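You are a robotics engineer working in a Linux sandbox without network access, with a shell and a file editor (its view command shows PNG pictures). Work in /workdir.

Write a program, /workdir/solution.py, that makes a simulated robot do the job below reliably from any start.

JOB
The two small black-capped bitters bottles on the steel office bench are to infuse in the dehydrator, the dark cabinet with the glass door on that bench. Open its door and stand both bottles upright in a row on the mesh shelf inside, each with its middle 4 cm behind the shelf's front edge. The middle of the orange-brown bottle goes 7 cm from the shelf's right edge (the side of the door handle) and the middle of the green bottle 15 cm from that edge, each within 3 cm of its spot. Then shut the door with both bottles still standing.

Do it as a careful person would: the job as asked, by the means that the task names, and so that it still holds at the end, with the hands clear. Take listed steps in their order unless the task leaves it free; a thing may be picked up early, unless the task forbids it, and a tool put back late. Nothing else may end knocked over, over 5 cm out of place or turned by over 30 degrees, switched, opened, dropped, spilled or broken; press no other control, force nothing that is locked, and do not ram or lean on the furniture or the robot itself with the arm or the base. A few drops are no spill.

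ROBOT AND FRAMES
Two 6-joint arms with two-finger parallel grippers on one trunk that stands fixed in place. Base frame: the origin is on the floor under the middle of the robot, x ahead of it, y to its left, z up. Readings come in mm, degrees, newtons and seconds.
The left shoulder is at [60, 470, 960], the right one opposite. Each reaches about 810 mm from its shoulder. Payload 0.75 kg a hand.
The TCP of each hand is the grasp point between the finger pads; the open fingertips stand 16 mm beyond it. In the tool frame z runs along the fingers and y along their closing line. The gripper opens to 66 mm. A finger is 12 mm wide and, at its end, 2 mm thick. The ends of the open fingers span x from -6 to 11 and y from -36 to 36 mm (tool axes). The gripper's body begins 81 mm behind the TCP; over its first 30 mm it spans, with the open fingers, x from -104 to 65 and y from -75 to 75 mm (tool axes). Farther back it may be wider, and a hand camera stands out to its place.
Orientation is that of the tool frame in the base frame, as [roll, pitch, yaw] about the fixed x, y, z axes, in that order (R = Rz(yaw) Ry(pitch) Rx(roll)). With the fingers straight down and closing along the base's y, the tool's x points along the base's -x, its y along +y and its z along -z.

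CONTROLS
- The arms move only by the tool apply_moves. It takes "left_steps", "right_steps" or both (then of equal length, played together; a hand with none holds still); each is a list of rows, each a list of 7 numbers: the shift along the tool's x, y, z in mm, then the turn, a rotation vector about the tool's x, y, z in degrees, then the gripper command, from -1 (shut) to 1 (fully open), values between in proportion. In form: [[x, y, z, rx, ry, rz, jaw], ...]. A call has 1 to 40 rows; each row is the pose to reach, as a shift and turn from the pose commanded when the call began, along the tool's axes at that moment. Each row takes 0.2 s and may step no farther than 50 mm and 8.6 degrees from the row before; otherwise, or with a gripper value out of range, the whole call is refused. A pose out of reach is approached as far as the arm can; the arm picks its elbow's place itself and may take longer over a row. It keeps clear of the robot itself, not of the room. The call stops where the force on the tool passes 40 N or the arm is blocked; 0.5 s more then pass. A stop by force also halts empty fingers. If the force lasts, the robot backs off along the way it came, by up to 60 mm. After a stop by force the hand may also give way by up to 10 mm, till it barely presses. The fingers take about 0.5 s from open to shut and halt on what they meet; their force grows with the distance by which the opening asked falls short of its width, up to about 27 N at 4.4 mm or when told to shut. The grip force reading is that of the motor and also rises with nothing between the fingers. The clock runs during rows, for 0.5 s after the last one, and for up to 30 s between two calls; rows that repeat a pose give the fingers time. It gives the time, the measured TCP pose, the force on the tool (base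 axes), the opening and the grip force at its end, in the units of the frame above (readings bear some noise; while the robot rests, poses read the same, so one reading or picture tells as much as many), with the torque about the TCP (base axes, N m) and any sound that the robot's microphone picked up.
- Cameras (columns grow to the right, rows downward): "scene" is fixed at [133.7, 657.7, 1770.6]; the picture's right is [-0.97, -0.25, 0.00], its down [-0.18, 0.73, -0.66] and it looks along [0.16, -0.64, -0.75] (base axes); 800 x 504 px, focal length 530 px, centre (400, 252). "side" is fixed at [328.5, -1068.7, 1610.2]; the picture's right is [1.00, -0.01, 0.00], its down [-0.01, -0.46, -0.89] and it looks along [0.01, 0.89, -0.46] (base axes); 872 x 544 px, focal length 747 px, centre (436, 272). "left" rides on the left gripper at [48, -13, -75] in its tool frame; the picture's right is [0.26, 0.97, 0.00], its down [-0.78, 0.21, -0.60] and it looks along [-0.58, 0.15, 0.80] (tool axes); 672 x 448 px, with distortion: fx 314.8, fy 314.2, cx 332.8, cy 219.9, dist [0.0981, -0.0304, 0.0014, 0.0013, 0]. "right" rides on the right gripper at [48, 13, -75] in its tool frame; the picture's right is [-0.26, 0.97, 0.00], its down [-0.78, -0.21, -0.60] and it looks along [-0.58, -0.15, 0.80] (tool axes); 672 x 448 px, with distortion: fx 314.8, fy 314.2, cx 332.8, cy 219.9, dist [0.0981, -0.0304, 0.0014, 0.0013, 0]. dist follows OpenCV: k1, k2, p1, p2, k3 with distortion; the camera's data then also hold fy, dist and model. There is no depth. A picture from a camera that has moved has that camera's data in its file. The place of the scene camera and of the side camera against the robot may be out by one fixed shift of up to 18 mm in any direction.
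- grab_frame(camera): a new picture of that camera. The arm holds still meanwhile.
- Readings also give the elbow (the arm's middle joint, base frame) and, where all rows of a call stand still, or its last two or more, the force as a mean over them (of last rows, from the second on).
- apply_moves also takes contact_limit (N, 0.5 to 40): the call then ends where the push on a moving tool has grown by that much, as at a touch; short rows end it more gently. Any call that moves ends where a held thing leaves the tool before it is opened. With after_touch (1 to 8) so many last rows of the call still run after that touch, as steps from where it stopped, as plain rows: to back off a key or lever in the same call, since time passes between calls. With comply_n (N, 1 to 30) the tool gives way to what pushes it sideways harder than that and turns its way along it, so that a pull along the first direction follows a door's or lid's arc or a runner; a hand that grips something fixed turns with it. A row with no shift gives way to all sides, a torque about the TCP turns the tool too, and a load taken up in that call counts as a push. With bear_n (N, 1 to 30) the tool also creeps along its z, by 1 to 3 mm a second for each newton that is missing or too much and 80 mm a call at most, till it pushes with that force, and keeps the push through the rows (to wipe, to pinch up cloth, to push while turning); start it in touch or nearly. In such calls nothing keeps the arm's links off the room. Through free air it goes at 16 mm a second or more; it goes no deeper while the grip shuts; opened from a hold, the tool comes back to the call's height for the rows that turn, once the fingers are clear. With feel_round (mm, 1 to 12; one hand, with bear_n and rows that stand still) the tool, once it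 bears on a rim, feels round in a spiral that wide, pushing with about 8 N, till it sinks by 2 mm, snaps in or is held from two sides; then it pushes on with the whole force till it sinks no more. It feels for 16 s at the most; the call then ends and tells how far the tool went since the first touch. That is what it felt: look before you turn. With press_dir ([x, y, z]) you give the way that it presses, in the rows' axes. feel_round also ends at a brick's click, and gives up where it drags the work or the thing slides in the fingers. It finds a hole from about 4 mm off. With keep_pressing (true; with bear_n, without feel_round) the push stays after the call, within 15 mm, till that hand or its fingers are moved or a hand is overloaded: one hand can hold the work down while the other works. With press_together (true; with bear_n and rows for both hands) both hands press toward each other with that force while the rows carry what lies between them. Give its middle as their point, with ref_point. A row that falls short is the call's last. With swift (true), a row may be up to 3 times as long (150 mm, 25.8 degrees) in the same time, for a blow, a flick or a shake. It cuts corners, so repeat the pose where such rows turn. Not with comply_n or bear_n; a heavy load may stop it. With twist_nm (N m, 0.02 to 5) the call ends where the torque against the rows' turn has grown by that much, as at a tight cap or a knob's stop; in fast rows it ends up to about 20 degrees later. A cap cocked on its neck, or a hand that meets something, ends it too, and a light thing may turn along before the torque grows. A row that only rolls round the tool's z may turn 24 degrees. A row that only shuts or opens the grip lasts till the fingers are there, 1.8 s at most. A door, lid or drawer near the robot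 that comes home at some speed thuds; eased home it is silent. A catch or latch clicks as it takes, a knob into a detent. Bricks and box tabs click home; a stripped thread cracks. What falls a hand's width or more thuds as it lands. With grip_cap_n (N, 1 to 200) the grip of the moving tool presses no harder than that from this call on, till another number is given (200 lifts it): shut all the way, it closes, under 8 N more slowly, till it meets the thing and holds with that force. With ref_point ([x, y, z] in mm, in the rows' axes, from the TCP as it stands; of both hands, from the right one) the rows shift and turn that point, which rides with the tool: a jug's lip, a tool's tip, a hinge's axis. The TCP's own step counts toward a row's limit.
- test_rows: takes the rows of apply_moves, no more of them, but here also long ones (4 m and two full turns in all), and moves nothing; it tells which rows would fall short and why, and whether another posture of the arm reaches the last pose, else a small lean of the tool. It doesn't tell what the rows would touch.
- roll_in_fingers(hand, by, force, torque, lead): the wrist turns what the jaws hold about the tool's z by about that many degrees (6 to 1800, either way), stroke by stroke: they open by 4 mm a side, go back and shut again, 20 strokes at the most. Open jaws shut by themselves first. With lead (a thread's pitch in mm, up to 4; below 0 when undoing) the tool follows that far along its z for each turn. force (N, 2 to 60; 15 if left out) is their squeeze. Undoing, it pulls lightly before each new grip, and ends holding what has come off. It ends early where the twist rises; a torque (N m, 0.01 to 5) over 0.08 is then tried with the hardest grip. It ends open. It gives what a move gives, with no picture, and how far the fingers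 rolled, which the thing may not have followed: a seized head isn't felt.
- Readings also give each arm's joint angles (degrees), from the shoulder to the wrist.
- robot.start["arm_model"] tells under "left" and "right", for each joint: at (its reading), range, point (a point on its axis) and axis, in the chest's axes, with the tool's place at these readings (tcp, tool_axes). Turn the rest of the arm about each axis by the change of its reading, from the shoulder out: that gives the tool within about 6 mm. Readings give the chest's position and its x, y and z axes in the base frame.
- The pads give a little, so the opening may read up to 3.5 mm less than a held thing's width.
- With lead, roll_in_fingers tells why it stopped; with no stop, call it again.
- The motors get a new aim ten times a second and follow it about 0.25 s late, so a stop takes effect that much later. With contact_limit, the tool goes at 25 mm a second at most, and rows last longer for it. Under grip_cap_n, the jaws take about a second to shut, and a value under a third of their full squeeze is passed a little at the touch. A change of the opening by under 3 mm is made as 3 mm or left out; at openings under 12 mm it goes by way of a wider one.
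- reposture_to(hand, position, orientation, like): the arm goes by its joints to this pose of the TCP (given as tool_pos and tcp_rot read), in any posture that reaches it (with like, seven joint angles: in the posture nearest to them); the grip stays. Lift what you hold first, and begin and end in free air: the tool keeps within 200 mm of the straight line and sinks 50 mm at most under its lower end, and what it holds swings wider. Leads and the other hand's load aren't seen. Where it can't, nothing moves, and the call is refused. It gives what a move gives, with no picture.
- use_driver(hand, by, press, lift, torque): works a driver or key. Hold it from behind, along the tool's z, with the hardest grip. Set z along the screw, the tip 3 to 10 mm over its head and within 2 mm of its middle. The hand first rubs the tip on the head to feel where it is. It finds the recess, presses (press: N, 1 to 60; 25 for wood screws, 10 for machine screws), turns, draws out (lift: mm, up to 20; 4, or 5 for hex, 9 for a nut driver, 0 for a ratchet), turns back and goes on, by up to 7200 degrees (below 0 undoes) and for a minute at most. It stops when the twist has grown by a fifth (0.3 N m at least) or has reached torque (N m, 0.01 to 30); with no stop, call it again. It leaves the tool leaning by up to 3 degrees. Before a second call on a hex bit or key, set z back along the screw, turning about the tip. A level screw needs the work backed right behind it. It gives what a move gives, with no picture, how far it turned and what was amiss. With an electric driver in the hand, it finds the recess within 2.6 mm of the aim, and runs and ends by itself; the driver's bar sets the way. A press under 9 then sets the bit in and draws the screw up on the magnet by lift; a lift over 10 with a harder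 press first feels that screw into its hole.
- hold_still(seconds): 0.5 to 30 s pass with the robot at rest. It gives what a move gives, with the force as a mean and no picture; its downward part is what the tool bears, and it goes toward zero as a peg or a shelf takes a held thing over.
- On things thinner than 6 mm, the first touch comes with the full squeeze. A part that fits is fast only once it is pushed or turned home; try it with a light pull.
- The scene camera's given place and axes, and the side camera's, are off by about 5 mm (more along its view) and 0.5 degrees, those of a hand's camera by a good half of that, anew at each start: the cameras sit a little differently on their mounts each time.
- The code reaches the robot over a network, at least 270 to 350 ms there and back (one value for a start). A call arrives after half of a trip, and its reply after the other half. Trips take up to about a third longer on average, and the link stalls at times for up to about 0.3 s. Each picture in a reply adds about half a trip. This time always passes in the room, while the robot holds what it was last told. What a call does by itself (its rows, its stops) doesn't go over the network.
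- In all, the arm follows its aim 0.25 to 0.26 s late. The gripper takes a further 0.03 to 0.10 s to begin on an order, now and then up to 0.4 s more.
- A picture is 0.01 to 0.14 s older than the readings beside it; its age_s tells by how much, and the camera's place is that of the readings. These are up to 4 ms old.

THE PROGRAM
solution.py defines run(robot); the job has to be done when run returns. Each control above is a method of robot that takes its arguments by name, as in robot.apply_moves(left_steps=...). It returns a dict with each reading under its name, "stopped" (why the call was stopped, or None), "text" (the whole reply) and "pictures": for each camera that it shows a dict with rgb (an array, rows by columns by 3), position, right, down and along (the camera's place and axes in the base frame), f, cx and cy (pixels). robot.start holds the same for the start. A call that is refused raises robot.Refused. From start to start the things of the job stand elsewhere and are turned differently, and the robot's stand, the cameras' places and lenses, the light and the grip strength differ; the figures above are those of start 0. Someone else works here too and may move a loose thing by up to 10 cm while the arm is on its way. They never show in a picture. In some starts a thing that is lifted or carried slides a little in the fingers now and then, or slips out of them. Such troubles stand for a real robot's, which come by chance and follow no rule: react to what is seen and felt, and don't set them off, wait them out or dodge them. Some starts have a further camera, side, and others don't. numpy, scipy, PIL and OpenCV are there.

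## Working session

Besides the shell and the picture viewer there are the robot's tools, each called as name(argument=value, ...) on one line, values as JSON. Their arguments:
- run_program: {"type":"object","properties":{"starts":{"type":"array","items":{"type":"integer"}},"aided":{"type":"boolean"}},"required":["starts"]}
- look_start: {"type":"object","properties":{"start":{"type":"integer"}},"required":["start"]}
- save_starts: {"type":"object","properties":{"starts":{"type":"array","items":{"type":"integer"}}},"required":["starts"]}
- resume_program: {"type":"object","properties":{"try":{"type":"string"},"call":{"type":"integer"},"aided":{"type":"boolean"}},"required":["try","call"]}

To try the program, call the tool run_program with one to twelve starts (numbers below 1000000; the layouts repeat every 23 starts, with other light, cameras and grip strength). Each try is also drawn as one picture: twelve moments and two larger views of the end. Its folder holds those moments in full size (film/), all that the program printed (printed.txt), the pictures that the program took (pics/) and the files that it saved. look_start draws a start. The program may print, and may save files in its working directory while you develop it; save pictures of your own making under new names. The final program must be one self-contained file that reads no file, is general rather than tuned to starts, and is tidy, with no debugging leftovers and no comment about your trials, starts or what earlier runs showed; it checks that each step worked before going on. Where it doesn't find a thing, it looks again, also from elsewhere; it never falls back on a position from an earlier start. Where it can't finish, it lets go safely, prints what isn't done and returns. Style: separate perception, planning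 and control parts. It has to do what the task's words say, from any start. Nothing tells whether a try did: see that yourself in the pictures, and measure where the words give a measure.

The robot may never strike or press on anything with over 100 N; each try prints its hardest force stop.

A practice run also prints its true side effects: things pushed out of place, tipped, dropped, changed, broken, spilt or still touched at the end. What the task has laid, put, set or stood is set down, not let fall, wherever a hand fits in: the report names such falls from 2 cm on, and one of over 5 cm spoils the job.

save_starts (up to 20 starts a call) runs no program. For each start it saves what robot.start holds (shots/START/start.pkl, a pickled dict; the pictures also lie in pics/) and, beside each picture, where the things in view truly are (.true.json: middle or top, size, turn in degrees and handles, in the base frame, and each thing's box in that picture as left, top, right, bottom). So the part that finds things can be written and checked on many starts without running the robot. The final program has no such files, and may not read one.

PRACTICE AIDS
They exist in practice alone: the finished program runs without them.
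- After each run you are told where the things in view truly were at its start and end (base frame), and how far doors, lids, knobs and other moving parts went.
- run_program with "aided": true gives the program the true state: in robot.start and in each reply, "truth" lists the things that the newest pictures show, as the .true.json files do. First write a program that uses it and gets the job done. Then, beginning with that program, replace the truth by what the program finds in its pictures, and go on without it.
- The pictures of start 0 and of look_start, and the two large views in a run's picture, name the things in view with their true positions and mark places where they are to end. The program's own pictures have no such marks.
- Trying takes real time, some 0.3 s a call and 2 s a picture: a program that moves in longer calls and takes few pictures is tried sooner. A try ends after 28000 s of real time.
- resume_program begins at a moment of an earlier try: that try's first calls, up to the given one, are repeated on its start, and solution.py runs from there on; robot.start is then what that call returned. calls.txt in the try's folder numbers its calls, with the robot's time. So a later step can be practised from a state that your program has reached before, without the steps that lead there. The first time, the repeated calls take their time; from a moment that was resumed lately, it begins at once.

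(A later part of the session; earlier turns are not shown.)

```bash
cd /workdir; cat src/3_control.py
```

```text
# ======================================================================================
# Control: the arms
# ======================================================================================

FAST, STEADY, SLOW, CREEP = 26.0, 16.0, 8.0, 4.0    # mm to a row


class Setback(Exception):
    """A step went wrong in a way that another try may mend."""


class Trouble(Exception):
    """The job cannot be finished."""


class Station:
    """What the parts share: the robot, its latest readings, and the calibration."""

    def __init__(self, robot):
        self.robot, self.reading, self.calibration = robot, robot.start, None
        self.gains = {name: white_balance(picture["rgb"]) for name, picture in robot.start["pictures"].items()}
        self.fixed_cameras = [name for name in ("scene", "side") if name in self.gains]

    def view(self, camera):
        picture = self.robot.grab_frame(camera=camera)["pictures"][camera]
        gains = self.gains.setdefault(camera, white_balance(picture["rgb"]))
        return View(camera, picture, self.reading, gains)

    def heard(self, sound):
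        return sound in (self.reading.get("heard") or "")


class Arm:
    """Moves one hand through ways, making up for the joints' offsets, friction and sag."""

    def __init__(self, station, side):
        self.station, self.side = station, side
        self.jaw, self.loaded = 1.0, False
        self._take_stock()

    def _take_stock(self):
        """Start afresh from the measured pose, as the robot does after a stop."""
        self.aim = tool_of(self.station.reading, self.side)     # the pose that is commanded
        self.drag = np.zeros(6)                                 # -1 to 1: the friction taken up in each joint
        self.trim = np.zeros(6)                                 # what the joints lag by beyond sag and friction

    @property
    def joints(self):
        return joints_of(self.station.reading, self.side)

    @property
    def opening(self):
        return self.station.reading[f"{self.side}_grip_width"]

    @property
    def shut(self):
        return self.jaw < -0.9

    @property
    def holds_cap(self):
        return self.shut and abs(self.opening - 2 * CAP_RADIUS) < 7

    @property
    def pose(self):
        return self.station.calibration.hand(self.side, self.joints)

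    @property
    def way(self):
        return way_of(self.pose)

    def _joints_for(self, ways):
        calibration = self.station.calibration
        return solve_joints(calibration.cabinet() @ way_pose(ways), self.side) - calibration.offsets(self.side)

    def _send(self, targets):
        """Command a series of joint angles. Returns why the robot stopped, or None."""
        poses, last = [], solve_joints(self.aim, self.side)
        for q in np.clip(targets + self.trim, JOINT_LOW - 1, JOINT_HIGH + 1):
            step = shift_and_turn(inverse(forward(last, self.side)) @ forward(q, self.side))
            count = int(max(length(step[:3]) / 42, length(step[3:]) / 7, np.abs(q - last).max() / 9)) + 1
            poses += list(forward(np.linspace(last, q, count + 1)[1:], self.side))
            last = q
        for first in range(0, len(poses), 40):
            batch = np.array(poses[first:first + 40])
            rows = np.c_[shift_and_turn(inverse(self.aim) @ batch), np.full(len(batch), self.jaw)]
            reply = self.station.robot.apply_moves(**{f"{self.side}_steps": rows.tolist()})
            self.station.reading, self.aim = reply, batch[-1]
            if reply["stopped"]:
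                self._take_stock()
                return reply["stopped"]
            if length(tool_of(reply, self.side)[:3, 3] - self.aim[:3, 3]) > 80:
                return "the hand fell short"
        return None

    def attempt(self, ways, pace, in_touch=False):
        """Go through ways from where the hand is. Returns why the robot stopped, or None."""
        ways = between([self.way, *ways], pace)
        ways = np.vstack([np.average(ways[:2], 0, (2, 1)), ways[1:-1], np.average(ways[-2:], 0, (1, 3)), ways[-1]])
        q, drags = self._joints_for(ways), []
        sag, friction = joint_lag(q, self.side, self.loaded)
        for change in np.diff([self.joints, *q], axis=0):
            self.drag = np.clip(self.drag + change / 0.15 * (np.abs(change) > 0.03), -1, 1)
            drags.append(self.drag)
        stopped = self._send(q + sag + friction * drags)
        if not stopped and not in_touch:
            self.trim = np.clip(self.trim + 0.6 * (q[-1] - self.joints), -2, 2)
        return stopped

    def follow(self, ways, pace):
        stopped = self.attempt(ways, pace)
        if stopped:
            raise Setback(f"the {self.side} arm was stopped: {stopped}")

    def correct(self, way, tolerance=4.0):
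        """Make up for what is left between the hand and a way that it was sent to."""
        for _ in range(3):
            if length(self.way[:3] - way[:3]) < tolerance:
                return
            self.follow([way], SLOW)
        if length(self.way[:3] - way[:3]) > 15:
            raise Setback(f"the {self.side} hand does not get where it should")

    def go(self, ways, pace):
        self.follow(ways, pace)
        self.correct(ways[-1])

    def relax(self):
        """Command the pose that the hand is in, so that it presses on nothing and bears nothing."""
        self.loaded, self.drag = False, np.zeros(6)
        self._send(self.joints[None] + joint_lag(self.joints, self.side, False)[0])

    def set_opening(self, opening):
        """Open or shut the fingers where the hand is."""
        self.jaw = 2 * opening / FULL_OPENING - 1
        rows = [[0, 0, 0, 0, 0, 0, self.jaw]] * 3
        self.station.reading = self.station.robot.apply_moves(**{f"{self.side}_steps": rows})
        if self.station.reading["stopped"]:
            self._take_stock()


# ======================================================================================
# Control: the job
# ======================================================================================

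FRONT = np.array([0.0, -200, 170])
FRONT_VIEWS = (np.array([-270.0, -190, 270, 0, 40]), np.array([-200.0, -290, 250, 25, 35]))
SEARCH_POINTS = np.array([[-90.0, -390, 100], [-20, -200, 100], [-120, -250, 50], [60, -410, 100]])
REST = np.array([220.0, 0, 210])    # from the shoulder, fingers down
SHUT_ANGLE, LATCH_PRESS = 1.2, 1.0
WEAKEST_FIT = 60                    # edge samples


@dataclass
class Load:
    """The bottle in the fingers (tool frame), and the stops that it has come by."""
    colour: str
    bottle: Bottle
    trail: list


class Job:
    def __init__(self, robot):
        self.station = Station(robot)
        self.arms = {side: Arm(self.station, side) for side in SIDES}
        self.arm = None             # the one at work
        self.surveyed = set()       # the sides whose camera has seen the cabinet
        self.fits = {}              # for each fixed camera, the support and the calibration of its best fit
        self.bottles = {}           # those at rest, in the cabinet frame
        self.load = None
        self.open_angle = None

    @property
    def calibration(self):
        return self.station.calibration

    def do(self):
        self.persist(self.find_dehydrator, 3)
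        for _ in range(2):
            self.persist(self.open_door, 5)
            self.persist(self.shelve_bottles, 10)
            self.persist(self.shut_door, 4)
            if self.persist(self.bottles_still_stand, 2):
                return
        raise Trouble("the bottles cannot be made out behind the glass")

    def persist(self, step, tries):
        for _ in range(tries):
            try:
                return step()
            except Setback as setback:
                print(f"Setback: {setback}.")
                self.let_go()
        raise Trouble("there were too many setbacks")

    def undone(self):
        parts = [f"the {colour} bottle is not on its spot" for colour in COLOURS if not self.in_place(colour)]
        if self.calibration and self.calibration.door > SHUT_ANGLE:
            parts.append("the door is not shut")
        return parts

    # ---- looking ----

    def obstacles(self, but=None):
        bottles = [bottle for colour, bottle in self.bottles.items() if colour != but]
        if self.load:
            bottles.append(self.load.bottle.under(self.arm.pose))
        return bottles

    def outside(self):
        """The colours of the bottles that are not known to be on the shelf."""
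        return [colour for colour in COLOURS if colour not in self.bottles or not self.bottles[colour].on_shelf]

    def look(self, camera):
        """A placed view. Those of the hands improve the calibration; a fixed camera keeps to its best fit."""
        view = self.station.view(camera)
        if camera in SIDES:
            self.calibration.loosen(camera)
            if self.calibration.absorb(view, self.obstacles()):
                self.surveyed.add(camera)
        else:
            trial = deepcopy(self.calibration)
            former = self.fits.get(camera, (WEAKEST_FIT, self.calibration))
            self.fits[camera] = max(former, (trial.absorb(view, self.obstacles()), trial), key=lambda fit: fit[0])
            self.fits[camera][1].prepare(view)
        return view

    def fixed_views(self):
        return map(self.look, self.station.fixed_cameras)

    def spot(self, view, colour, lying=False):
        """Search a view for a bottle, and note where it is. Tells if it was found."""
        bottle = find_bottle(view, colour, resting_poses(lying), self.calibration.door, self.obstacles(colour))
        if bottle:
            self.bottles[colour] = bottle
        return bool(bottle)

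    def review(self, colours, views, lying=False):
        """Search views, no more of them than needed, for bottles. Returns the colours that are not found."""
        missing = list(colours)
        for view in views if missing else ():
            missing = [colour for colour in missing if not self.spot(view, colour, lying)]
            if not missing:
                break
        return missing

    def locate(self, colours):
        """Find bottles afresh. Where the fixed cameras do not simply confirm one, the hand's looks from near by."""
        before = dict(self.bottles)
        outside = [colour for colour in self.outside() if colour in colours]
        seen = set(outside) - set(self.review(outside, self.fixed_views()))
        confirmed = [colour for colour in seen & set(before)
                     if length(self.bottles[colour].foot - before[colour].foot) < 12]
        missing = [colour for colour in colours if colour not in confirmed]
        last_seen = [self.bottles[colour].at(100) for colour in missing if colour in self.bottles]
        for count, target in enumerate([*last_seen, *SEARCH_POINTS]):
            if missing and self.go_to_vantage(target, self.arm.way):
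                views = [self.look(self.arm.side)]
                missing = self.review(missing, views)
                views += self.fixed_views() if missing else ()
                missing = self.review(missing, views[1:])
                if count >= len(last_seen):
                    missing = self.review(missing, views, lying=True)
        if missing:
            raise Setback(f"the {missing[0]} bottle is nowhere to be seen")
        for colour in colours:
            if not self.bottles[colour].upright:
                raise Setback(f"the {colour} bottle has fallen over")

    def sight(self, colour):
        """Check with the hand's camera that a bottle stands where it is thought to, and refine its place."""
        view, bottle = self.look(self.arm.side), self.bottles[colour]
        seen = track_standing(view, colour, bottle, self.calibration.door, self.obstacles(colour))
        if not seen or length(seen.foot - bottle.foot) > 16:
            self.review([colour], [view, *self.fixed_views()])
            raise Setback(f"the {colour} bottle is not where it was")
        self.bottles[colour] = Bottle(self.calibration.level(view, seen.foot, seen.floor))
        return self.bottles[colour]

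    def measure_door(self):
        """Find the door's angle with the hand's camera in front of the cabinet, or else with a fixed one."""
        for near in FRONT_VIEWS:
            cameras = [self.arm.side] * self.go_to_vantage(FRONT, near) + self.station.fixed_cameras
            for camera in cameras:
                view = self.station.view(camera)
                self.calibration.loosen(self.arm.side)
                if self.calibration.find_door(view, self.obstacles()):
                    if camera in SIDES:
                        self.calibration.absorb(view, self.obstacles())
                    return
        raise Setback("the door's angle could not be seen")

    def bottles_still_stand(self):
        """Look through the shut door, from a second side if need be."""
        unseen = COLOURS
        for near in FRONT_VIEWS:
            if unseen and self.go_to_vantage(FRONT, near):
                view = self.look(self.arm.side)
                unseen = [colour for colour in unseen if not shows_through_glass(view, colour, self.bottles[colour])]
        return not unseen

    # ---- getting about ----

    def planner(self, side=None):
        """A planner for an arm, with the other one where it is, or at rest if it would have to make room."""
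        side = side or self.arm.side
        other = self.arms[other_side(side)]
        joints = other.joints if self.arm and side == self.arm.side else self.rest_joints(other.side)
        balls = self.calibration.arm(other.side, joints, FULL_OPENING)
        return Planner(self.calibration, side, self.calibration.door, list(self.bottles.values()), balls)

    def best_plan(self, make):
        """The plan of the working arm, or that of the other one if the working arm has none."""
        return make(self.planner()) or make(self.planner(other_side(self.arm.side)))

    @staticmethod
    def rest_joints(side):
        return solve_joints(pose(rot(1, 180), SHOULDER[side] + REST), side)

    def travel(self, goal):
        """Take the empty hand to a way. Tells whether there was a route."""
        path = self.planner().route(self.arm.way, goal, self.arm.opening)
        if path:
            self.arm.follow(path[1:], FAST)
        return bool(path)

    def approach(self, way, opening):
        self.arm.set_opening(opening)
        if not self.travel(way):
            raise Setback("there is no free route")
        self.arm.correct(way)

    def go_to_vantage(self, target, near):
        """Take the hand to where its camera sees a point past the open fingers. Tells whether it got there."""
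        arrived = any(self.travel(way) for way in self.planner().vantage(target, near)[:3])
        if arrived and self.arm.jaw < 1:
            self.arm.set_opening(FULL_OPENING)
        return arrived

    def park(self, side):
        working, self.arm = self.arm, self.arms[side]
        rest = way_of(self.calibration.hand(side, self.rest_joints(side)))
        if length(self.arm.way[:3] - rest[:3]) > 60:
            self.travel(rest)
        self.arm = working

    def survey(self, side):
        """Make an arm the working one. Tells whether its camera has seen the cabinet, now or before."""
        if self.arm is not self.arms[side]:
            self.park(other_side(side))
            self.arm = self.arms[side]
        if side not in self.surveyed:
            for near in FRONT_VIEWS:
                if self.go_to_vantage(FRONT, near):
                    self.look(side)
        return side in self.surveyed

    def engage(self, side):
        if not self.survey(side):
            raise Setback(f"the {side} hand's camera does not find the cabinet")

    def let_go(self):
        """Put back what the hand holds, open it, and draw it back."""
        arm = self.arm
        if arm is None:
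            return
        if self.load:
            self.put_back()
        elif arm.shut:
            arm.relax()
            arm.set_opening(RELEASE_OPENING if arm.opening > CAP_RADIUS else HANDLE_OPENING)
        back = drawn_back(arm.way, 50)
        now, then = self.planner().clearance([arm.way, back], arm.opening)
        if then > min(now, 10):
            arm.attempt([back], SLOW)

    # ---- the cabinet and its door ----

    def find_dehydrator(self):
        views = [self.station.view(camera) for camera in self.station.fixed_cameras]
        for place in find_cabinet(views)[:3]:
            self.station.calibration, self.arm = Calibration(*place), None
            self.surveyed, self.fits, self.bottles = set(), {}, {}
            self.review(COLOURS, self.fixed_views())
            side, self.open_angle = choose_opening({side: self.planner(side) for side in SIDES}, self.bottles)
            if side and self.survey(side):
                return
        for side in SIDES:
            self.park(side)
        raise Setback("the dehydrator was not found within reach")

    def swing_door(self, angle):
        """Take the handle with the arm that gets the door nearest to an angle, swing it, and measure it."""
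        plans = [plan for side in (self.arm.side, other_side(self.arm.side)) if (plan := self.planner(side).swing(angle))]
        if not plans:
            raise Setback("no arm can swing the door")
        plan = min(plans, key=lambda plan: max(abs(plan.angles[-1] - angle), OPEN_SLACK * bool(angle)))
        self.engage(plan.side)
        arm = self.arm
        self.approach(moved(plan.ways[0], along=-60), HANDLE_OPENING)
        self.look(arm.side)
        ways = handle_way(np.r_[self.calibration.door, plan.angles[1:]], *plan.ways[:, 3:].T)
        arm.go([moved(ways[0], along=-40)], SLOW)
        arm.go([ways[0]], SLOW)
        self.review(self.outside(), self.fixed_views())
        if any(in_swing(bottle.foot) for bottle in self.bottles.values()):
            raise Setback("a bottle stands in the door's way")

        arm.set_opening(0)
        if not 3.5 < arm.opening < 15:
            raise Setback("the fingers missed the handle")
        stopped = arm.attempt(ways[1:-1], STEADY, in_touch=True) or arm.attempt(ways[-1:], CREEP, in_touch=True)
        if not (plan.angles[-1] or stopped or self.station.heard("click")):
            stopped = arm.attempt([handle_way(-LATCH_PRESS, *ways[-1, 3:])], CREEP, in_touch=True)
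        self.calibration.expect_door(door_angle(arm.way), 2)
        if stopped:
            print(f"The door's swing was stopped: {stopped}.")
        arm.relax()
        arm.set_opening(HANDLE_OPENING)
        arm.follow([moved(arm.way, along=-60)], SLOW)
        self.measure_door()

    def open_door(self):
        self.locate(self.outside())
        for colour in COLOURS:
            if in_swing(self.bottles[colour].foot):
                self.move_aside(colour)
        for _ in range(2):
            self.swing_door(self.open_angle)
            if self.calibration.door > self.open_angle - OPEN_SLACK - 3:
                return
        raise Setback("the door is not open far enough")

    def shut_door(self):
        for _ in range(2):
            self.swing_door(0)
            if self.calibration.door < SHUT_ANGLE:
                return
        raise Setback("the door is still ajar")

    # ---- a bottle in the hand ----

    def pick_up(self, colour, plan):
        self.engage(plan.side)
        arm, way = self.arm, plan.ways[0]
        self.approach(drawn_back(way, STAND_OFF), FULL_OPENING)
        for distance in (35, 0):
            way = cap_way(self.sight(colour).foot, *way[3:])
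            arm.go([drawn_back(way, distance)], SLOW)
        arm.set_opening(0)
        if not arm.holds_cap:
            raise Setback(f"the fingers missed the {colour} bottle's cap")
        bottle = self.bottles.pop(colour)
        self.load = Load(colour, bottle.under(inverse(arm.pose)), [])
        self.check_hold()
        arm.loaded = True
        self.bring(np.r_[self.load.bottle.under(arm.pose).foot[:2], bottle.floor + CARRY_HEIGHT, way[3]], SLOW)

    def check_hold(self):
        """Make sure that the bottle is still firmly in the fingers, and see how it hangs there."""
        arm, load = self.arm, self.load
        if not arm.holds_cap:
            raise Setback(f"the {load.colour} bottle has left the fingers")
        view = self.look(arm.side)
        seen = track_held(view, load.colour, load.bottle.under(arm.pose))
        if seen:
            load.bottle = seen.under(inverse(arm.pose))
        return bool(seen)

    def bring(self, stop, pace):
        """Take the held bottle straight to a stop, and check the hold there."""
        self.arm.follow([carrying_way(self.load.bottle, stop)], pace)
        self.load.trail.append(stop)
        if not (self.check_hold() or self.check_hold()):
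            raise Setback(f"the {self.load.colour} bottle cannot be made out in the fingers")
        if not firmly_held(self.load.bottle):
            raise Setback(f"the {self.load.colour} bottle has slid in the fingers")
        self.arm.correct(carrying_way(self.load.bottle, stop), tolerance=7)

    def carry(self, stop):
        held = self.load.bottle
        path = self.planner().carry(self.arm.way, carrying_way(held, stop), held)
        if not path:
            raise Setback("there is no free route for the bottle")
        for way in between(path, 150)[1:]:
            self.bring(stop_of(held, way), STEADY)

    def set_down(self):
        """Lower the held bottle until what is under it bears it, and open the fingers."""
        arm, held = self.arm, self.load.bottle
        stop, floor = stop_of(held, arm.way), held.under(arm.pose).floor
        for height in (10, -12, -20, -28)[bool(stop[2] < floor + 14):]:
            way = carrying_way(held, [*stop[:2], floor + height, stop[3]])
            stopped = arm.attempt([way], SLOW if height > 0 else CREEP, in_touch=height < 0)
            if stopped or arm.way[2] - way[2] > (15 if height > 0 else 7):
                break
        self.release()

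    def release(self):
        arm, load = self.arm, self.load
        bottle = load.bottle.under(arm.pose)
        self.bottles[load.colour], self.load = Bottle(np.r_[bottle.foot[:2], bottle.floor]), None
        arm.relax()
        arm.set_opening(RELEASE_OPENING)

    def put_back(self):
        """Take the held bottle back the way it came, unless it is over the shelf already, and set it down."""
        arm, load = self.arm, self.load
        for _ in range(len(load.trail) + 6):
            bottle = load.bottle.under(arm.pose)
            at_origin = not load.trail or length(bottle.foot[:2] - load.trail[0][:2]) < 10
            if at_origin or bottle.past_rim or not arm.holds_cap:
                break
            if not arm.attempt([carrying_way(load.bottle, load.trail[-1])], SLOW):
                load.trail.pop()
            if arm.holds_cap:
                self.check_hold()
        if arm.holds_cap:
            self.set_down()
        else:
            self.release()

    # ---- moving the bottles ----

    def in_place(self, colour):
        bottle = self.bottles.get(colour)
        return bool(bottle) and bottle.upright and length(bottle.foot - SPOT[colour]) < SPOT_TOLERANCE - 6

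    def move(self, colour, places):
        """Move a bottle to one of some places at its own level. Tells whether there was a plan for that."""
        plan = self.best_plan(lambda planner: planner.removal(self.bottles[colour], places))
        if plan:
            self.pick_up(colour, plan)
            self.carry(plan.stops[0])
            self.set_down()
            self.arm.follow([drawn_back(self.arm.way, STAND_OFF)], SLOW)
            self.sight(colour)
        return bool(plan)

    def move_aside(self, colour):
        if not self.move(colour, free_places(self.bottles[colour], self.obstacles(colour), 4)):
            raise Setback(f"the {colour} bottle cannot be moved aside")

    def shelve(self, colour, plan):
        self.pick_up(colour, plan)
        plan = self.planner().shelving(colour, self.load.bottle)
        if not plan:
            raise Setback("there is no way into the cabinet")
        self.carry(plan.stops[0])
        for stop in between(plan.stops[1:-1], 45):
            way = carrying_way(self.load.bottle, stop)
            if self.planner().clearance(way, self.arm.opening, self.load.bottle) < LEAST_CLEARANCE:
                raise Setback("there is no room for the bottle as it hangs now")
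            self.bring(stop, SLOW)
        self.set_down()
        self.arm.follow([drawn_back(self.arm.way, WITHDRAWAL)], SLOW)

    def shelve_next(self, waiting):
        """Make one step toward having these bottles on their spots."""
        for colour in waiting:
            if self.bottles[colour].on_shelf and self.move(colour, [AIM[colour]]):
                return
        for colour in waiting:
            plan = self.best_plan(lambda planner: planner.delivery(colour, self.bottles[colour]))
            if plan:
                return self.shelve(colour, plan)
        self.move_aside(waiting[0])

    def shelve_bottles(self):
        for _ in range(6):
            self.locate(COLOURS)
            waiting = [colour for colour in COLOURS if not self.in_place(colour)]
            if not waiting:
                return
            self.shelve_next(waiting)
        raise Setback("the bottles are not in place")


def run(robot):
    job = Job(robot)
    try:
        job.do()
        print("Done: both bottles stand on their spots and the door is shut.")
    except (Trouble, robot.Refused) as trouble:
        print(f"Not done: {', '.join(job.undone()) or 'the last check is missing'}, because {trouble}.")
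        job.let_go()
```

```bash
cd /workdir; cat src/2_planning.py
```

```text
# ======================================================================================
# Planning
# ======================================================================================

WAY_SCALE = np.array([1, 1, 1, 3.0, 3.0])
YAWS = np.arange(-120, 121, 5)
HANDLE_OPENING, RELEASE_OPENING = 28.0, 54.0
CARRY_HEIGHT, STAND_OFF, WITHDRAWAL = 18.0, 75.0, 130.0
LEAST_CLEARANCE, OPEN_SLACK = 3.0, 7.0
# A little behind the spots and a little apart, so that the bottles touch neither the rim nor each other.
AIM = {"orange": SPOT["orange"] + [9, -7, 0], "green": SPOT["green"] + [9, 2, 0]}
# How high a bottle's foot is on the way in: the green one has to pass over the shelf's tab.
ENTRY_HEIGHT = {"orange": 97.0, "green": 104.0}


def discomfort(clearance):
    """A cost that rises steeply as the clearance shrinks."""
    return np.exp(-np.clip(clearance, -20, None) / 7) + 1000.0 * (clearance < LEAST_CLEARANCE)


def strain(joints):
    """A cost for a nearly straight elbow or wrist: it is hard to steer, and its friction reads as a large force."""
    return np.exp((35 - joints[..., 2]) / 9) + np.exp((26 - joints[..., 4]) / 6)


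def between(ways, step):
    """Ways, or stops, along the straight legs between the given ones, at most a step apart."""
    ways = np.asarray(ways, float)
    counts = length(np.diff(ways, axis=0) * WAY_SCALE[:ways.shape[1]]) // step + 2
    legs = [np.linspace(a, b, int(count))[1:] for a, b, count in zip(ways, ways[1:], counts)]
    return np.vstack([ways[:1], *legs])


def cap_way(foot, yaw, pitch):
    """The way that holds the cap of a standing bottle."""
    yaw, pitch = np.broadcast_arrays(yaw, pitch)
    height = 130 + 5 * ramp(pitch, 0, 40)
    return moved(np.concatenate([foot + height[..., None] * Z, np.stack([yaw, pitch], -1)], -1), ahead=2)


def carrying_way(held, stop):
    """The way that has a held bottle (tool frame) upright at a stop."""
    way = np.array([0, 0, 0, stop[3], np.degrees(np.arctan2(-held.axis[2], -held.axis[0]))])
    way[:3] = stop[:3] - held.under(way_pose(way)).foot
    return way


def stop_of(held, way):
    return np.r_[held.under(way_pose(way)).foot, way[3]]


def firmly_held(held):
    """Whether the finger pads are well on the cap of a bottle (tool frame)."""
    height = -held.foot @ held.axis
    return height < CAP_TOP - 3 and length(held.at(height)) < 11


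def passage(colour, yaw):
    """Stops on the way in: low before the cabinet, raised, on the threshold, over the aim, and on it."""
    (x, y, z), high = AIM[colour], ENTRY_HEIGHT[colour]
    return np.array([[-62, y, CARRY_HEIGHT, yaw], [-62, y, high, yaw], [-36, y, high, yaw],
                     [x, y, high, yaw], [x, y, z, yaw]])


def drawn_back(way, distance):
    """The way from which the fingers slide on to the given one, and never from below."""
    back = moved(way, along=-distance)
    back[..., 2] = np.maximum(back[..., 2], np.asarray(way)[..., 2])
    return back


def handle_way(angle, yaw, pitch):
    """The way that pinches the door's handle."""
    angle, yaw, pitch = np.broadcast_arrays(angle, yaw, pitch)
    bar = rot(2, -angle) @ HANDLE + 156 * Z
    return moved(np.concatenate([bar, np.stack([yaw, pitch], -1)], -1), along=7)


def door_angle(way):
    """The angle of the door whose handle is pinched from a way."""
    bar = moved(way, along=-7)
    turned = np.degrees(np.arctan2(HANDLE[1], HANDLE[0]) - np.arctan2(bar[1], bar[0]))
    return np.clip((turned + 90) % 360 - 90, 0, 105)


@dataclass
class Plan:
    side: str
    cost: float
    ways: np.ndarray            # of the hand
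    angles: np.ndarray = None   # of the door
    stops: np.ndarray = None    # of the bottle


@dataclass
class Planner:
    """Finds the ways of one arm among the cabinet, its door, the bottles and the other arm."""
    calibration: Calibration
    side: str
    door: float
    bottles: list
    other_arm: tuple

    def joints(self, ways):
        return solve_joints(self.calibration.cabinet() @ way_pose(ways), self.side)

    def without(self, bottle):
        return replace(self, bottles=[other for other in self.bottles if other is not bottle])

    def clearance(self, ways, opening, held=None, door=None, at_handle=False):
        """For each way, the least gap to anything; a degree to a joint's limit counts as 4 mm."""
        shape = np.shape(ways)[:-1]
        ways = np.reshape(ways, (-1, 5))
        q = self.joints(ways)
        read = q - self.calibration.offsets(self.side)
        result = 4 * np.minimum(read - JOINT_LOW, JOINT_HIGH - read).min(1)
        live = result > 0
        if live.any():
            door = np.broadcast_to(self.door if door is None else door, shape).reshape(-1)
            gaps = self._gaps(ways[live], q[live], opening, held, door[live], at_handle)
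            result[live] = np.minimum(result[live], gaps)
        return result.reshape(shape)

    def cost(self, ways, *how):
        """For each way, a cost for want of room and for reaching far. Takes the arguments of clearance."""
        return discomfort(self.clearance(ways, *how)) + strain(self.joints(ways))

    def _gaps(self, ways, q, opening, held, door, at_handle):
        to_cabinet = inverse(self.calibration.cabinet())
        centres, radii = arm_balls(q, self.side, opening)
        centres = transform(to_cabinet, centres)
        upper, hand = len(UPPER_BALLS), len(UPPER_BALLS) + len(FORE_BALLS)
        gaps = [centres[..., 2] - radii]
        if held is not None:
            balls = held.balls()
            centres = np.concatenate([centres, transform(way_pose(ways), balls[:, :3])], 1)
            radii = np.r_[radii, balls[:, 3]]
        gaps += [box_distance(centres, box) - radii for box in (*CABINET_BOXES, *KEEP_OUT_BOXES)]
        gaps += [bottle.distance(centres) - radii for bottle in self.bottles]

        fingers = np.zeros(len(radii))
        fingers[hand:hand + len(finger_balls(opening))] = at_handle
        on_door = centres @ rot(2, -door)
        gaps += [box_distance(on_door, box) - radii + 9 * fingers for box in (DOOR_BOX, *HANDLE_BOXES)]

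        big = radii >= 9
        for others, sizes in (self.other_arm, (centres[:, :upper], radii[:upper])):
            mine = big & (np.arange(len(radii)) >= hand) if others.ndim == 3 else big
            apart = length(centres[:, mine, None] - others[..., None, sizes >= 9, :])
            gaps.append((apart - sizes[sizes >= 9]).min(-1) - radii[mine] - 10)
        for side in SIDES:
            shoulder = transform(to_cabinet, SHOULDER[side][None])[0]
            beyond = centres[:, upper:] - shoulder
            beyond[..., 2] = np.maximum(beyond[..., 2], 0)
            gaps.append(length(beyond) - radii[upper:] - 70)
        return np.min([gap.min(1) for gap in gaps], axis=0)

    def route(self, start, goal, opening, held=None, level=False):
        """A free path between two ways, or None. A level one keeps their height and pitch."""
        start, goal = np.array(start, float), np.array(goal, float)
        ends = self.clearance([start, goal], opening, held)
        low = np.minimum(start, goal) - [220, 220, 0 if level else 20, 50, 0 if held else 20]
        high = np.maximum(start, goal) + [150, 220, 0 if level else 200, 50, 0 if held else 40]

        for wanted in (40, 22, 10, 4):
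            def reach(a, b):
                """How far the leg from a to b is free, and whether that is all of it."""
                ways = between([a, b], max(8, 0.5 * wanted))
                need = np.full(len(ways), float(wanted))
                for end, gap in zip((start, goal), ends):
                    need = np.minimum(need, gap - 2 + 0.2 * length((ways - end) * WAY_SCALE))
                free = self.clearance(ways, opening, held) >= need
                free[1:] &= np.abs(np.diff(self.joints(ways), axis=0)).max(1) < 45
                free[0] = True
                return (b, True) if free.all() else (ways[max(free.argmin() - 2, 0)], False)

            path = connect(start, goal, low, high, reach)
            if path:
                return shortened(path, reach)
        return None

    def vantage(self, target, near):
        """Ways, the most convenient first, from which the hand's camera sees a point."""
        options = np.vstack([grid([210, 270, 330], [250, 290], YAWS[::2], [35, 45]),
                             grid([330, 390], [340, 390], YAWS[::2], [45, 55])])
        ways = np.c_[np.tile(target[:2], (len(options), 1)), options[:, 1:]]
        ways[:, :3] -= options[:, :1] * rot(2, options[:, 2])[..., 0]
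        costs = discomfort(self.clearance(ways, FULL_OPENING) / 2.5) + strain(self.joints(ways))
        costs += length((ways - near) * WAY_SCALE) / 1500 + 0.3 * (options[:, 1] > 300)
        costs[hidden(target, moved(ways, along=-80)[:, :3], self.door, ())] = np.inf
        return [ways[k] for k in np.argsort(costs) if costs[k] < 5]

    def swings(self, start, end):
        """Plans that swing the door by its handle from one angle to each step toward another.

        The round bar turns in the fingers, so the hand's yaw and pitch are free at each step.
        """
        angles = np.linspace(start, end, int(abs(end - start) / 5.01) + 2)
        shoulder = transform(inverse(self.calibration.cabinet()), SHOULDER[self.side][None])
        centres, radii = np.vstack([self.other_arm[0], shoulder]), np.r_[self.other_arm[1], 70]
        room = (box_distance(centres @ rot(2, -angles), DOOR_BOX) - radii).min(1) > 20
        angles = angles[:max(1, np.cumprod(room).sum())]
        holds = grid(YAWS, np.arange(15, 86, 10))
        ways = handle_way(angles[:, None], holds[:, 0], holds[:, 1])
        door = np.broadcast_to(angles[:, None], ways.shape[:2])
        slant = np.abs(holds[:, 0] + door)

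        def cost_at(chosen, back, opening):
            costs = np.full(door.shape, 1e4)
            there = moved(ways[chosen], along=-back)
            costs[chosen] = self.cost(there, opening, None, door[chosen], True)
            return costs

        costs = cost_at(slant <= 90, 0, 2 * HANDLE_RADIUS) + 0.03 * (slant / 60) ** 2 + 0.01 * (holds[:, 1] / 45) ** 2
        loose = sum(cost_at(costs < 1000, back, HANDLE_OPENING) for back in (0, 25, 60))
        change = np.abs(holds[:, None] - holds[None])
        step = np.where((change <= 10).all(-1), 0.0003 * (change ** 2).sum(-1), np.inf)

        total, came_from, plans = costs[0] + loose[0], [], []
        for k in range(1, len(angles)):
            came_from.append((total + step).argmin(1))
            total = (total + step).min(1) + costs[k]
            chain = [(total + loose[k]).argmin()]
            cost = (total + loose[k])[chain[0]]
            for previous in came_from[::-1]:
                chain.insert(0, previous[chain[0]])
            smooth = np.pad(holds[chain], ((1, 1), (0, 0)), "reflect", reflect_type="odd")
            smooth = (smooth[:-2] + 2 * smooth[1:-1] + smooth[2:]) / 4
            if cost < 1000:
                plans.append(Plan(self.side, cost, handle_way(angles[:k + 1], *smooth.T), angles[:k + 1]))
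        return plans

    def swing(self, angle):
        """The plan that swings the door to an angle, or else as far toward it as is easy; None if there is none."""
        plans = self.swings(max(self.door, 0), angle)
        if plans and abs(plans[-1].angles[-1] - angle) < (OPEN_SLACK if angle else 1):
            return plans[-1]
        return max(plans, key=lambda plan: np.ptp(plan.angles) - 8 * plan.cost, default=None)

    def grasps(self, bottle, pitch):
        """For each yaw: the way that takes a standing bottle by its cap, and the cost of it."""
        ways = cap_way(bottle.foot, YAWS, pitch)
        costs = sum(self.cost(drawn_back(ways, back), FULL_OPENING) for back in np.linspace(0, STAND_OFF, 4))
        return ways, costs + self.without(bottle).cost(moved(ways, up=CARRY_HEIGHT), 2 * CAP_RADIUS)

    def shelving(self, colour, held):
        """The best plan to bring a held bottle from in front of the cabinet on to its spot, or None."""
        options = []
        for yaw in np.arange(-30, 41, 2.5):
            stops = passage(colour, yaw)
            ways = np.array([carrying_way(held, stop) for stop in stops])
            if self.clearance(ways, 2 * CAP_RADIUS).min() < LEAST_CLEARANCE:
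                continue
            going = np.linspace(ways[:-1], ways[1:], 5)
            leaving = np.linspace(ways[-1], drawn_back(ways[-1], WITHDRAWAL), 5)
            cost = (discomfort(self.clearance(going, 2 * CAP_RADIUS, held)).max(0).sum()
                    + self.cost(going, 2 * CAP_RADIUS).max(0).sum()
                    + self.cost(leaving, RELEASE_OPENING).max() + 0.02 * (yaw / 15) ** 2)
            if cost < 1000:
                options.append(Plan(self.side, cost, ways, stops=stops))
        return min(options, key=lambda plan: plan.cost, default=None)

    def delivery(self, colour, bottle):
        """The best plan whose one way takes a bottle so that it can be shelved, or None."""
        rest, options = self.without(bottle), []
        for pitch in (-15, -10, -5):
            ways, costs = self.grasps(bottle, pitch)
            if costs.min() < 1000:
                held = bottle.under(inverse(way_pose(ways[0])))
                shelving = rest.shelving(colour, held)
                if shelving:
                    costs = costs + shelving.cost + 0.05 * ((YAWS - shelving.ways[0, 3]) / 45) ** 2
                    options += [(costs[k], ways[k], held, shelving.ways[0]) for k in np.argsort(costs)[:2]]
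        for cost, way, held, gate in sorted(options, key=lambda option: option[0])[:3]:
            if cost < 1000 and rest.carry(moved(way, up=CARRY_HEIGHT), gate, held):
                return Plan(self.side, cost, way[None])
        return None

    def carry(self, start, goal, held):
        """A path for a held bottle: low over the bench if there is one."""
        return (self.route(start, goal, 2 * CAP_RADIUS, held, level=True)
                or self.route(start, goal, 2 * CAP_RADIUS, held))

    def removal(self, bottle, places):
        """The best plan (way to take, way to set down) to move a bottle to one of these places, or None."""
        rest, options = self.without(bottle), []
        for pitch in (-10, 15, 35, 55, 75):
            ways, costs = self.grasps(bottle, pitch)
            for k in np.argsort(costs)[:2]:
                for rank, place in enumerate(places if costs[k] < 1000 else ()):
                    there = Bottle(place)
                    down, more = replace(rest, bottles=rest.bottles + [there]).grasps(there, pitch)
                    more = more + 0.1 * ((YAWS - YAWS[k]) / 30) ** 2 + 0.02 * rank
                    ends = np.array([ways[k], down[more.argmin()]])
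                    stop = np.r_[place + CARRY_HEIGHT * Z, ends[1, 3]]
                    options.append(Plan(self.side, costs[k] + more.min(), ends, stops=stop[None]))
        for plan in sorted(options, key=lambda plan: plan.cost)[:3]:
            held = bottle.under(inverse(way_pose(plan.ways[0])))
            if plan.cost < 1000 and rest.carry(*moved(plan.ways, up=CARRY_HEIGHT), held):
                return plan
        return None


def connect(start, goal, low, high, reach, rounds=150):
    """A path from start to goal by two random trees that grow toward each other, or None."""
    if reach(start, goal)[1]:
        return [start, goal]
    random = np.random.default_rng(0)
    trees = [[[start]], [[goal]]]

    def grow(tree, target):
        branch = min(tree, key=lambda path: length((path[-1] - target) * WAY_SCALE))
        way, arrived = reach(branch[-1], target)
        tree.append(branch + [way])
        return tree[-1], arrived

    for k in range(rounds):
        near, _ = grow(trees[k % 2], random.uniform(low, high))
        far, arrived = grow(trees[1 - k % 2], near[-1])
        if arrived:
            path = near + far[-2::-1]
            return path[::-1] if k % 2 else path
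    return None


def shortened(path, reach):
    """The path with its detours cut, from both ends."""
    for _ in range(2):
        ways, path, at = between(path, 50), path[:1], 0
        while at < len(ways) - 1:
            at = next(k for k in range(len(ways) - 1, at, -1) if k == at + 1 or reach(ways[at], ways[k])[1])
            path.append(ways[at])
        path = path[::-1]
    return path


def in_swing(foot):
    """Whether the opening door would come near a bottle that stands there."""
    return foot[0] < BODY_RADIUS and length(foot[:2]) < DOOR_WIDTH + BODY_RADIUS + 9


def free_places(bottle, others, count):
    """Places on the bench, the nearest first, clear of its edges, the door's swing and the other bottles."""
    places = grid(np.arange(BENCH_FRONT + 38, 0, 6), np.arange(BENCH_RIGHT + 42, -250, 6), [0])
    places = places[length(places) > DOOR_WIDTH + BODY_RADIUS + 24]
    costs = length(places - bottle.foot * [1, 1, 0])
    for other in others:
        gap = other.distance(places + 34 * Z) - BODY_RADIUS
        costs = costs + 3 * np.maximum(30 - gap, 0) + np.where(gap < 10, np.inf, 0)
    chosen = []
    while len(chosen) < count and np.isfinite(costs.min()):
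        chosen.append(places[costs.argmin()])
        costs[length(places - chosen[-1]) < 25] = np.inf
    return chosen


def choose_opening(planners, bottles):
    """The arm that begins to open the door, and the angle at which both bottles are shelved with the most ease."""
    bottles = dict(bottles)
    for colour, bottle in bottles.items():
        if in_swing(bottle.foot):
            places = free_places(bottle, [other for other in bottles.values() if other is not bottle], 1)
            bottles[colour] = Bottle(places[0]) if places else bottle
    planners = {side: replace(planner, bottles=list(bottles.values())) for side, planner in planners.items()}

    @cache
    def shelving_cost(side, angle):
        cost = 0.0
        for colour in COLOURS:
            bottle = bottles.get(colour, Bottle(np.array([-100.0, -400, 0])))
            plan = replace(planners[side], door=angle, bottles=[bottle]).delivery(colour, bottle)
            cost += plan.cost if plan else 100
        return cost

    def options(first, plans, extra):
        for plan in plans:
            angle = round(plan.angles[-1] / 5) * 5
            if angle in (65, 70, 80, 100) or angle > 55 and plan is plans[-1]:
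                shelving = min(shelving_cost(side, angle) + 2 * (side != plan.side) for side in SIDES)
                yield extra + 0.15 * plan.cost + shelving, first, angle

    found = [option for side in SIDES for option in options(side, planners[side].swings(0, 100), 0)]
    if min(found, default=[100])[0] >= 100:
        for side in SIDES:
            start = planners[side].swing(100)
            if start:
                found += options(side, planners[other_side(side)].swings(start.angles[-1], 100), 3)
    return min(found)[1:] if found else (None, None)
```

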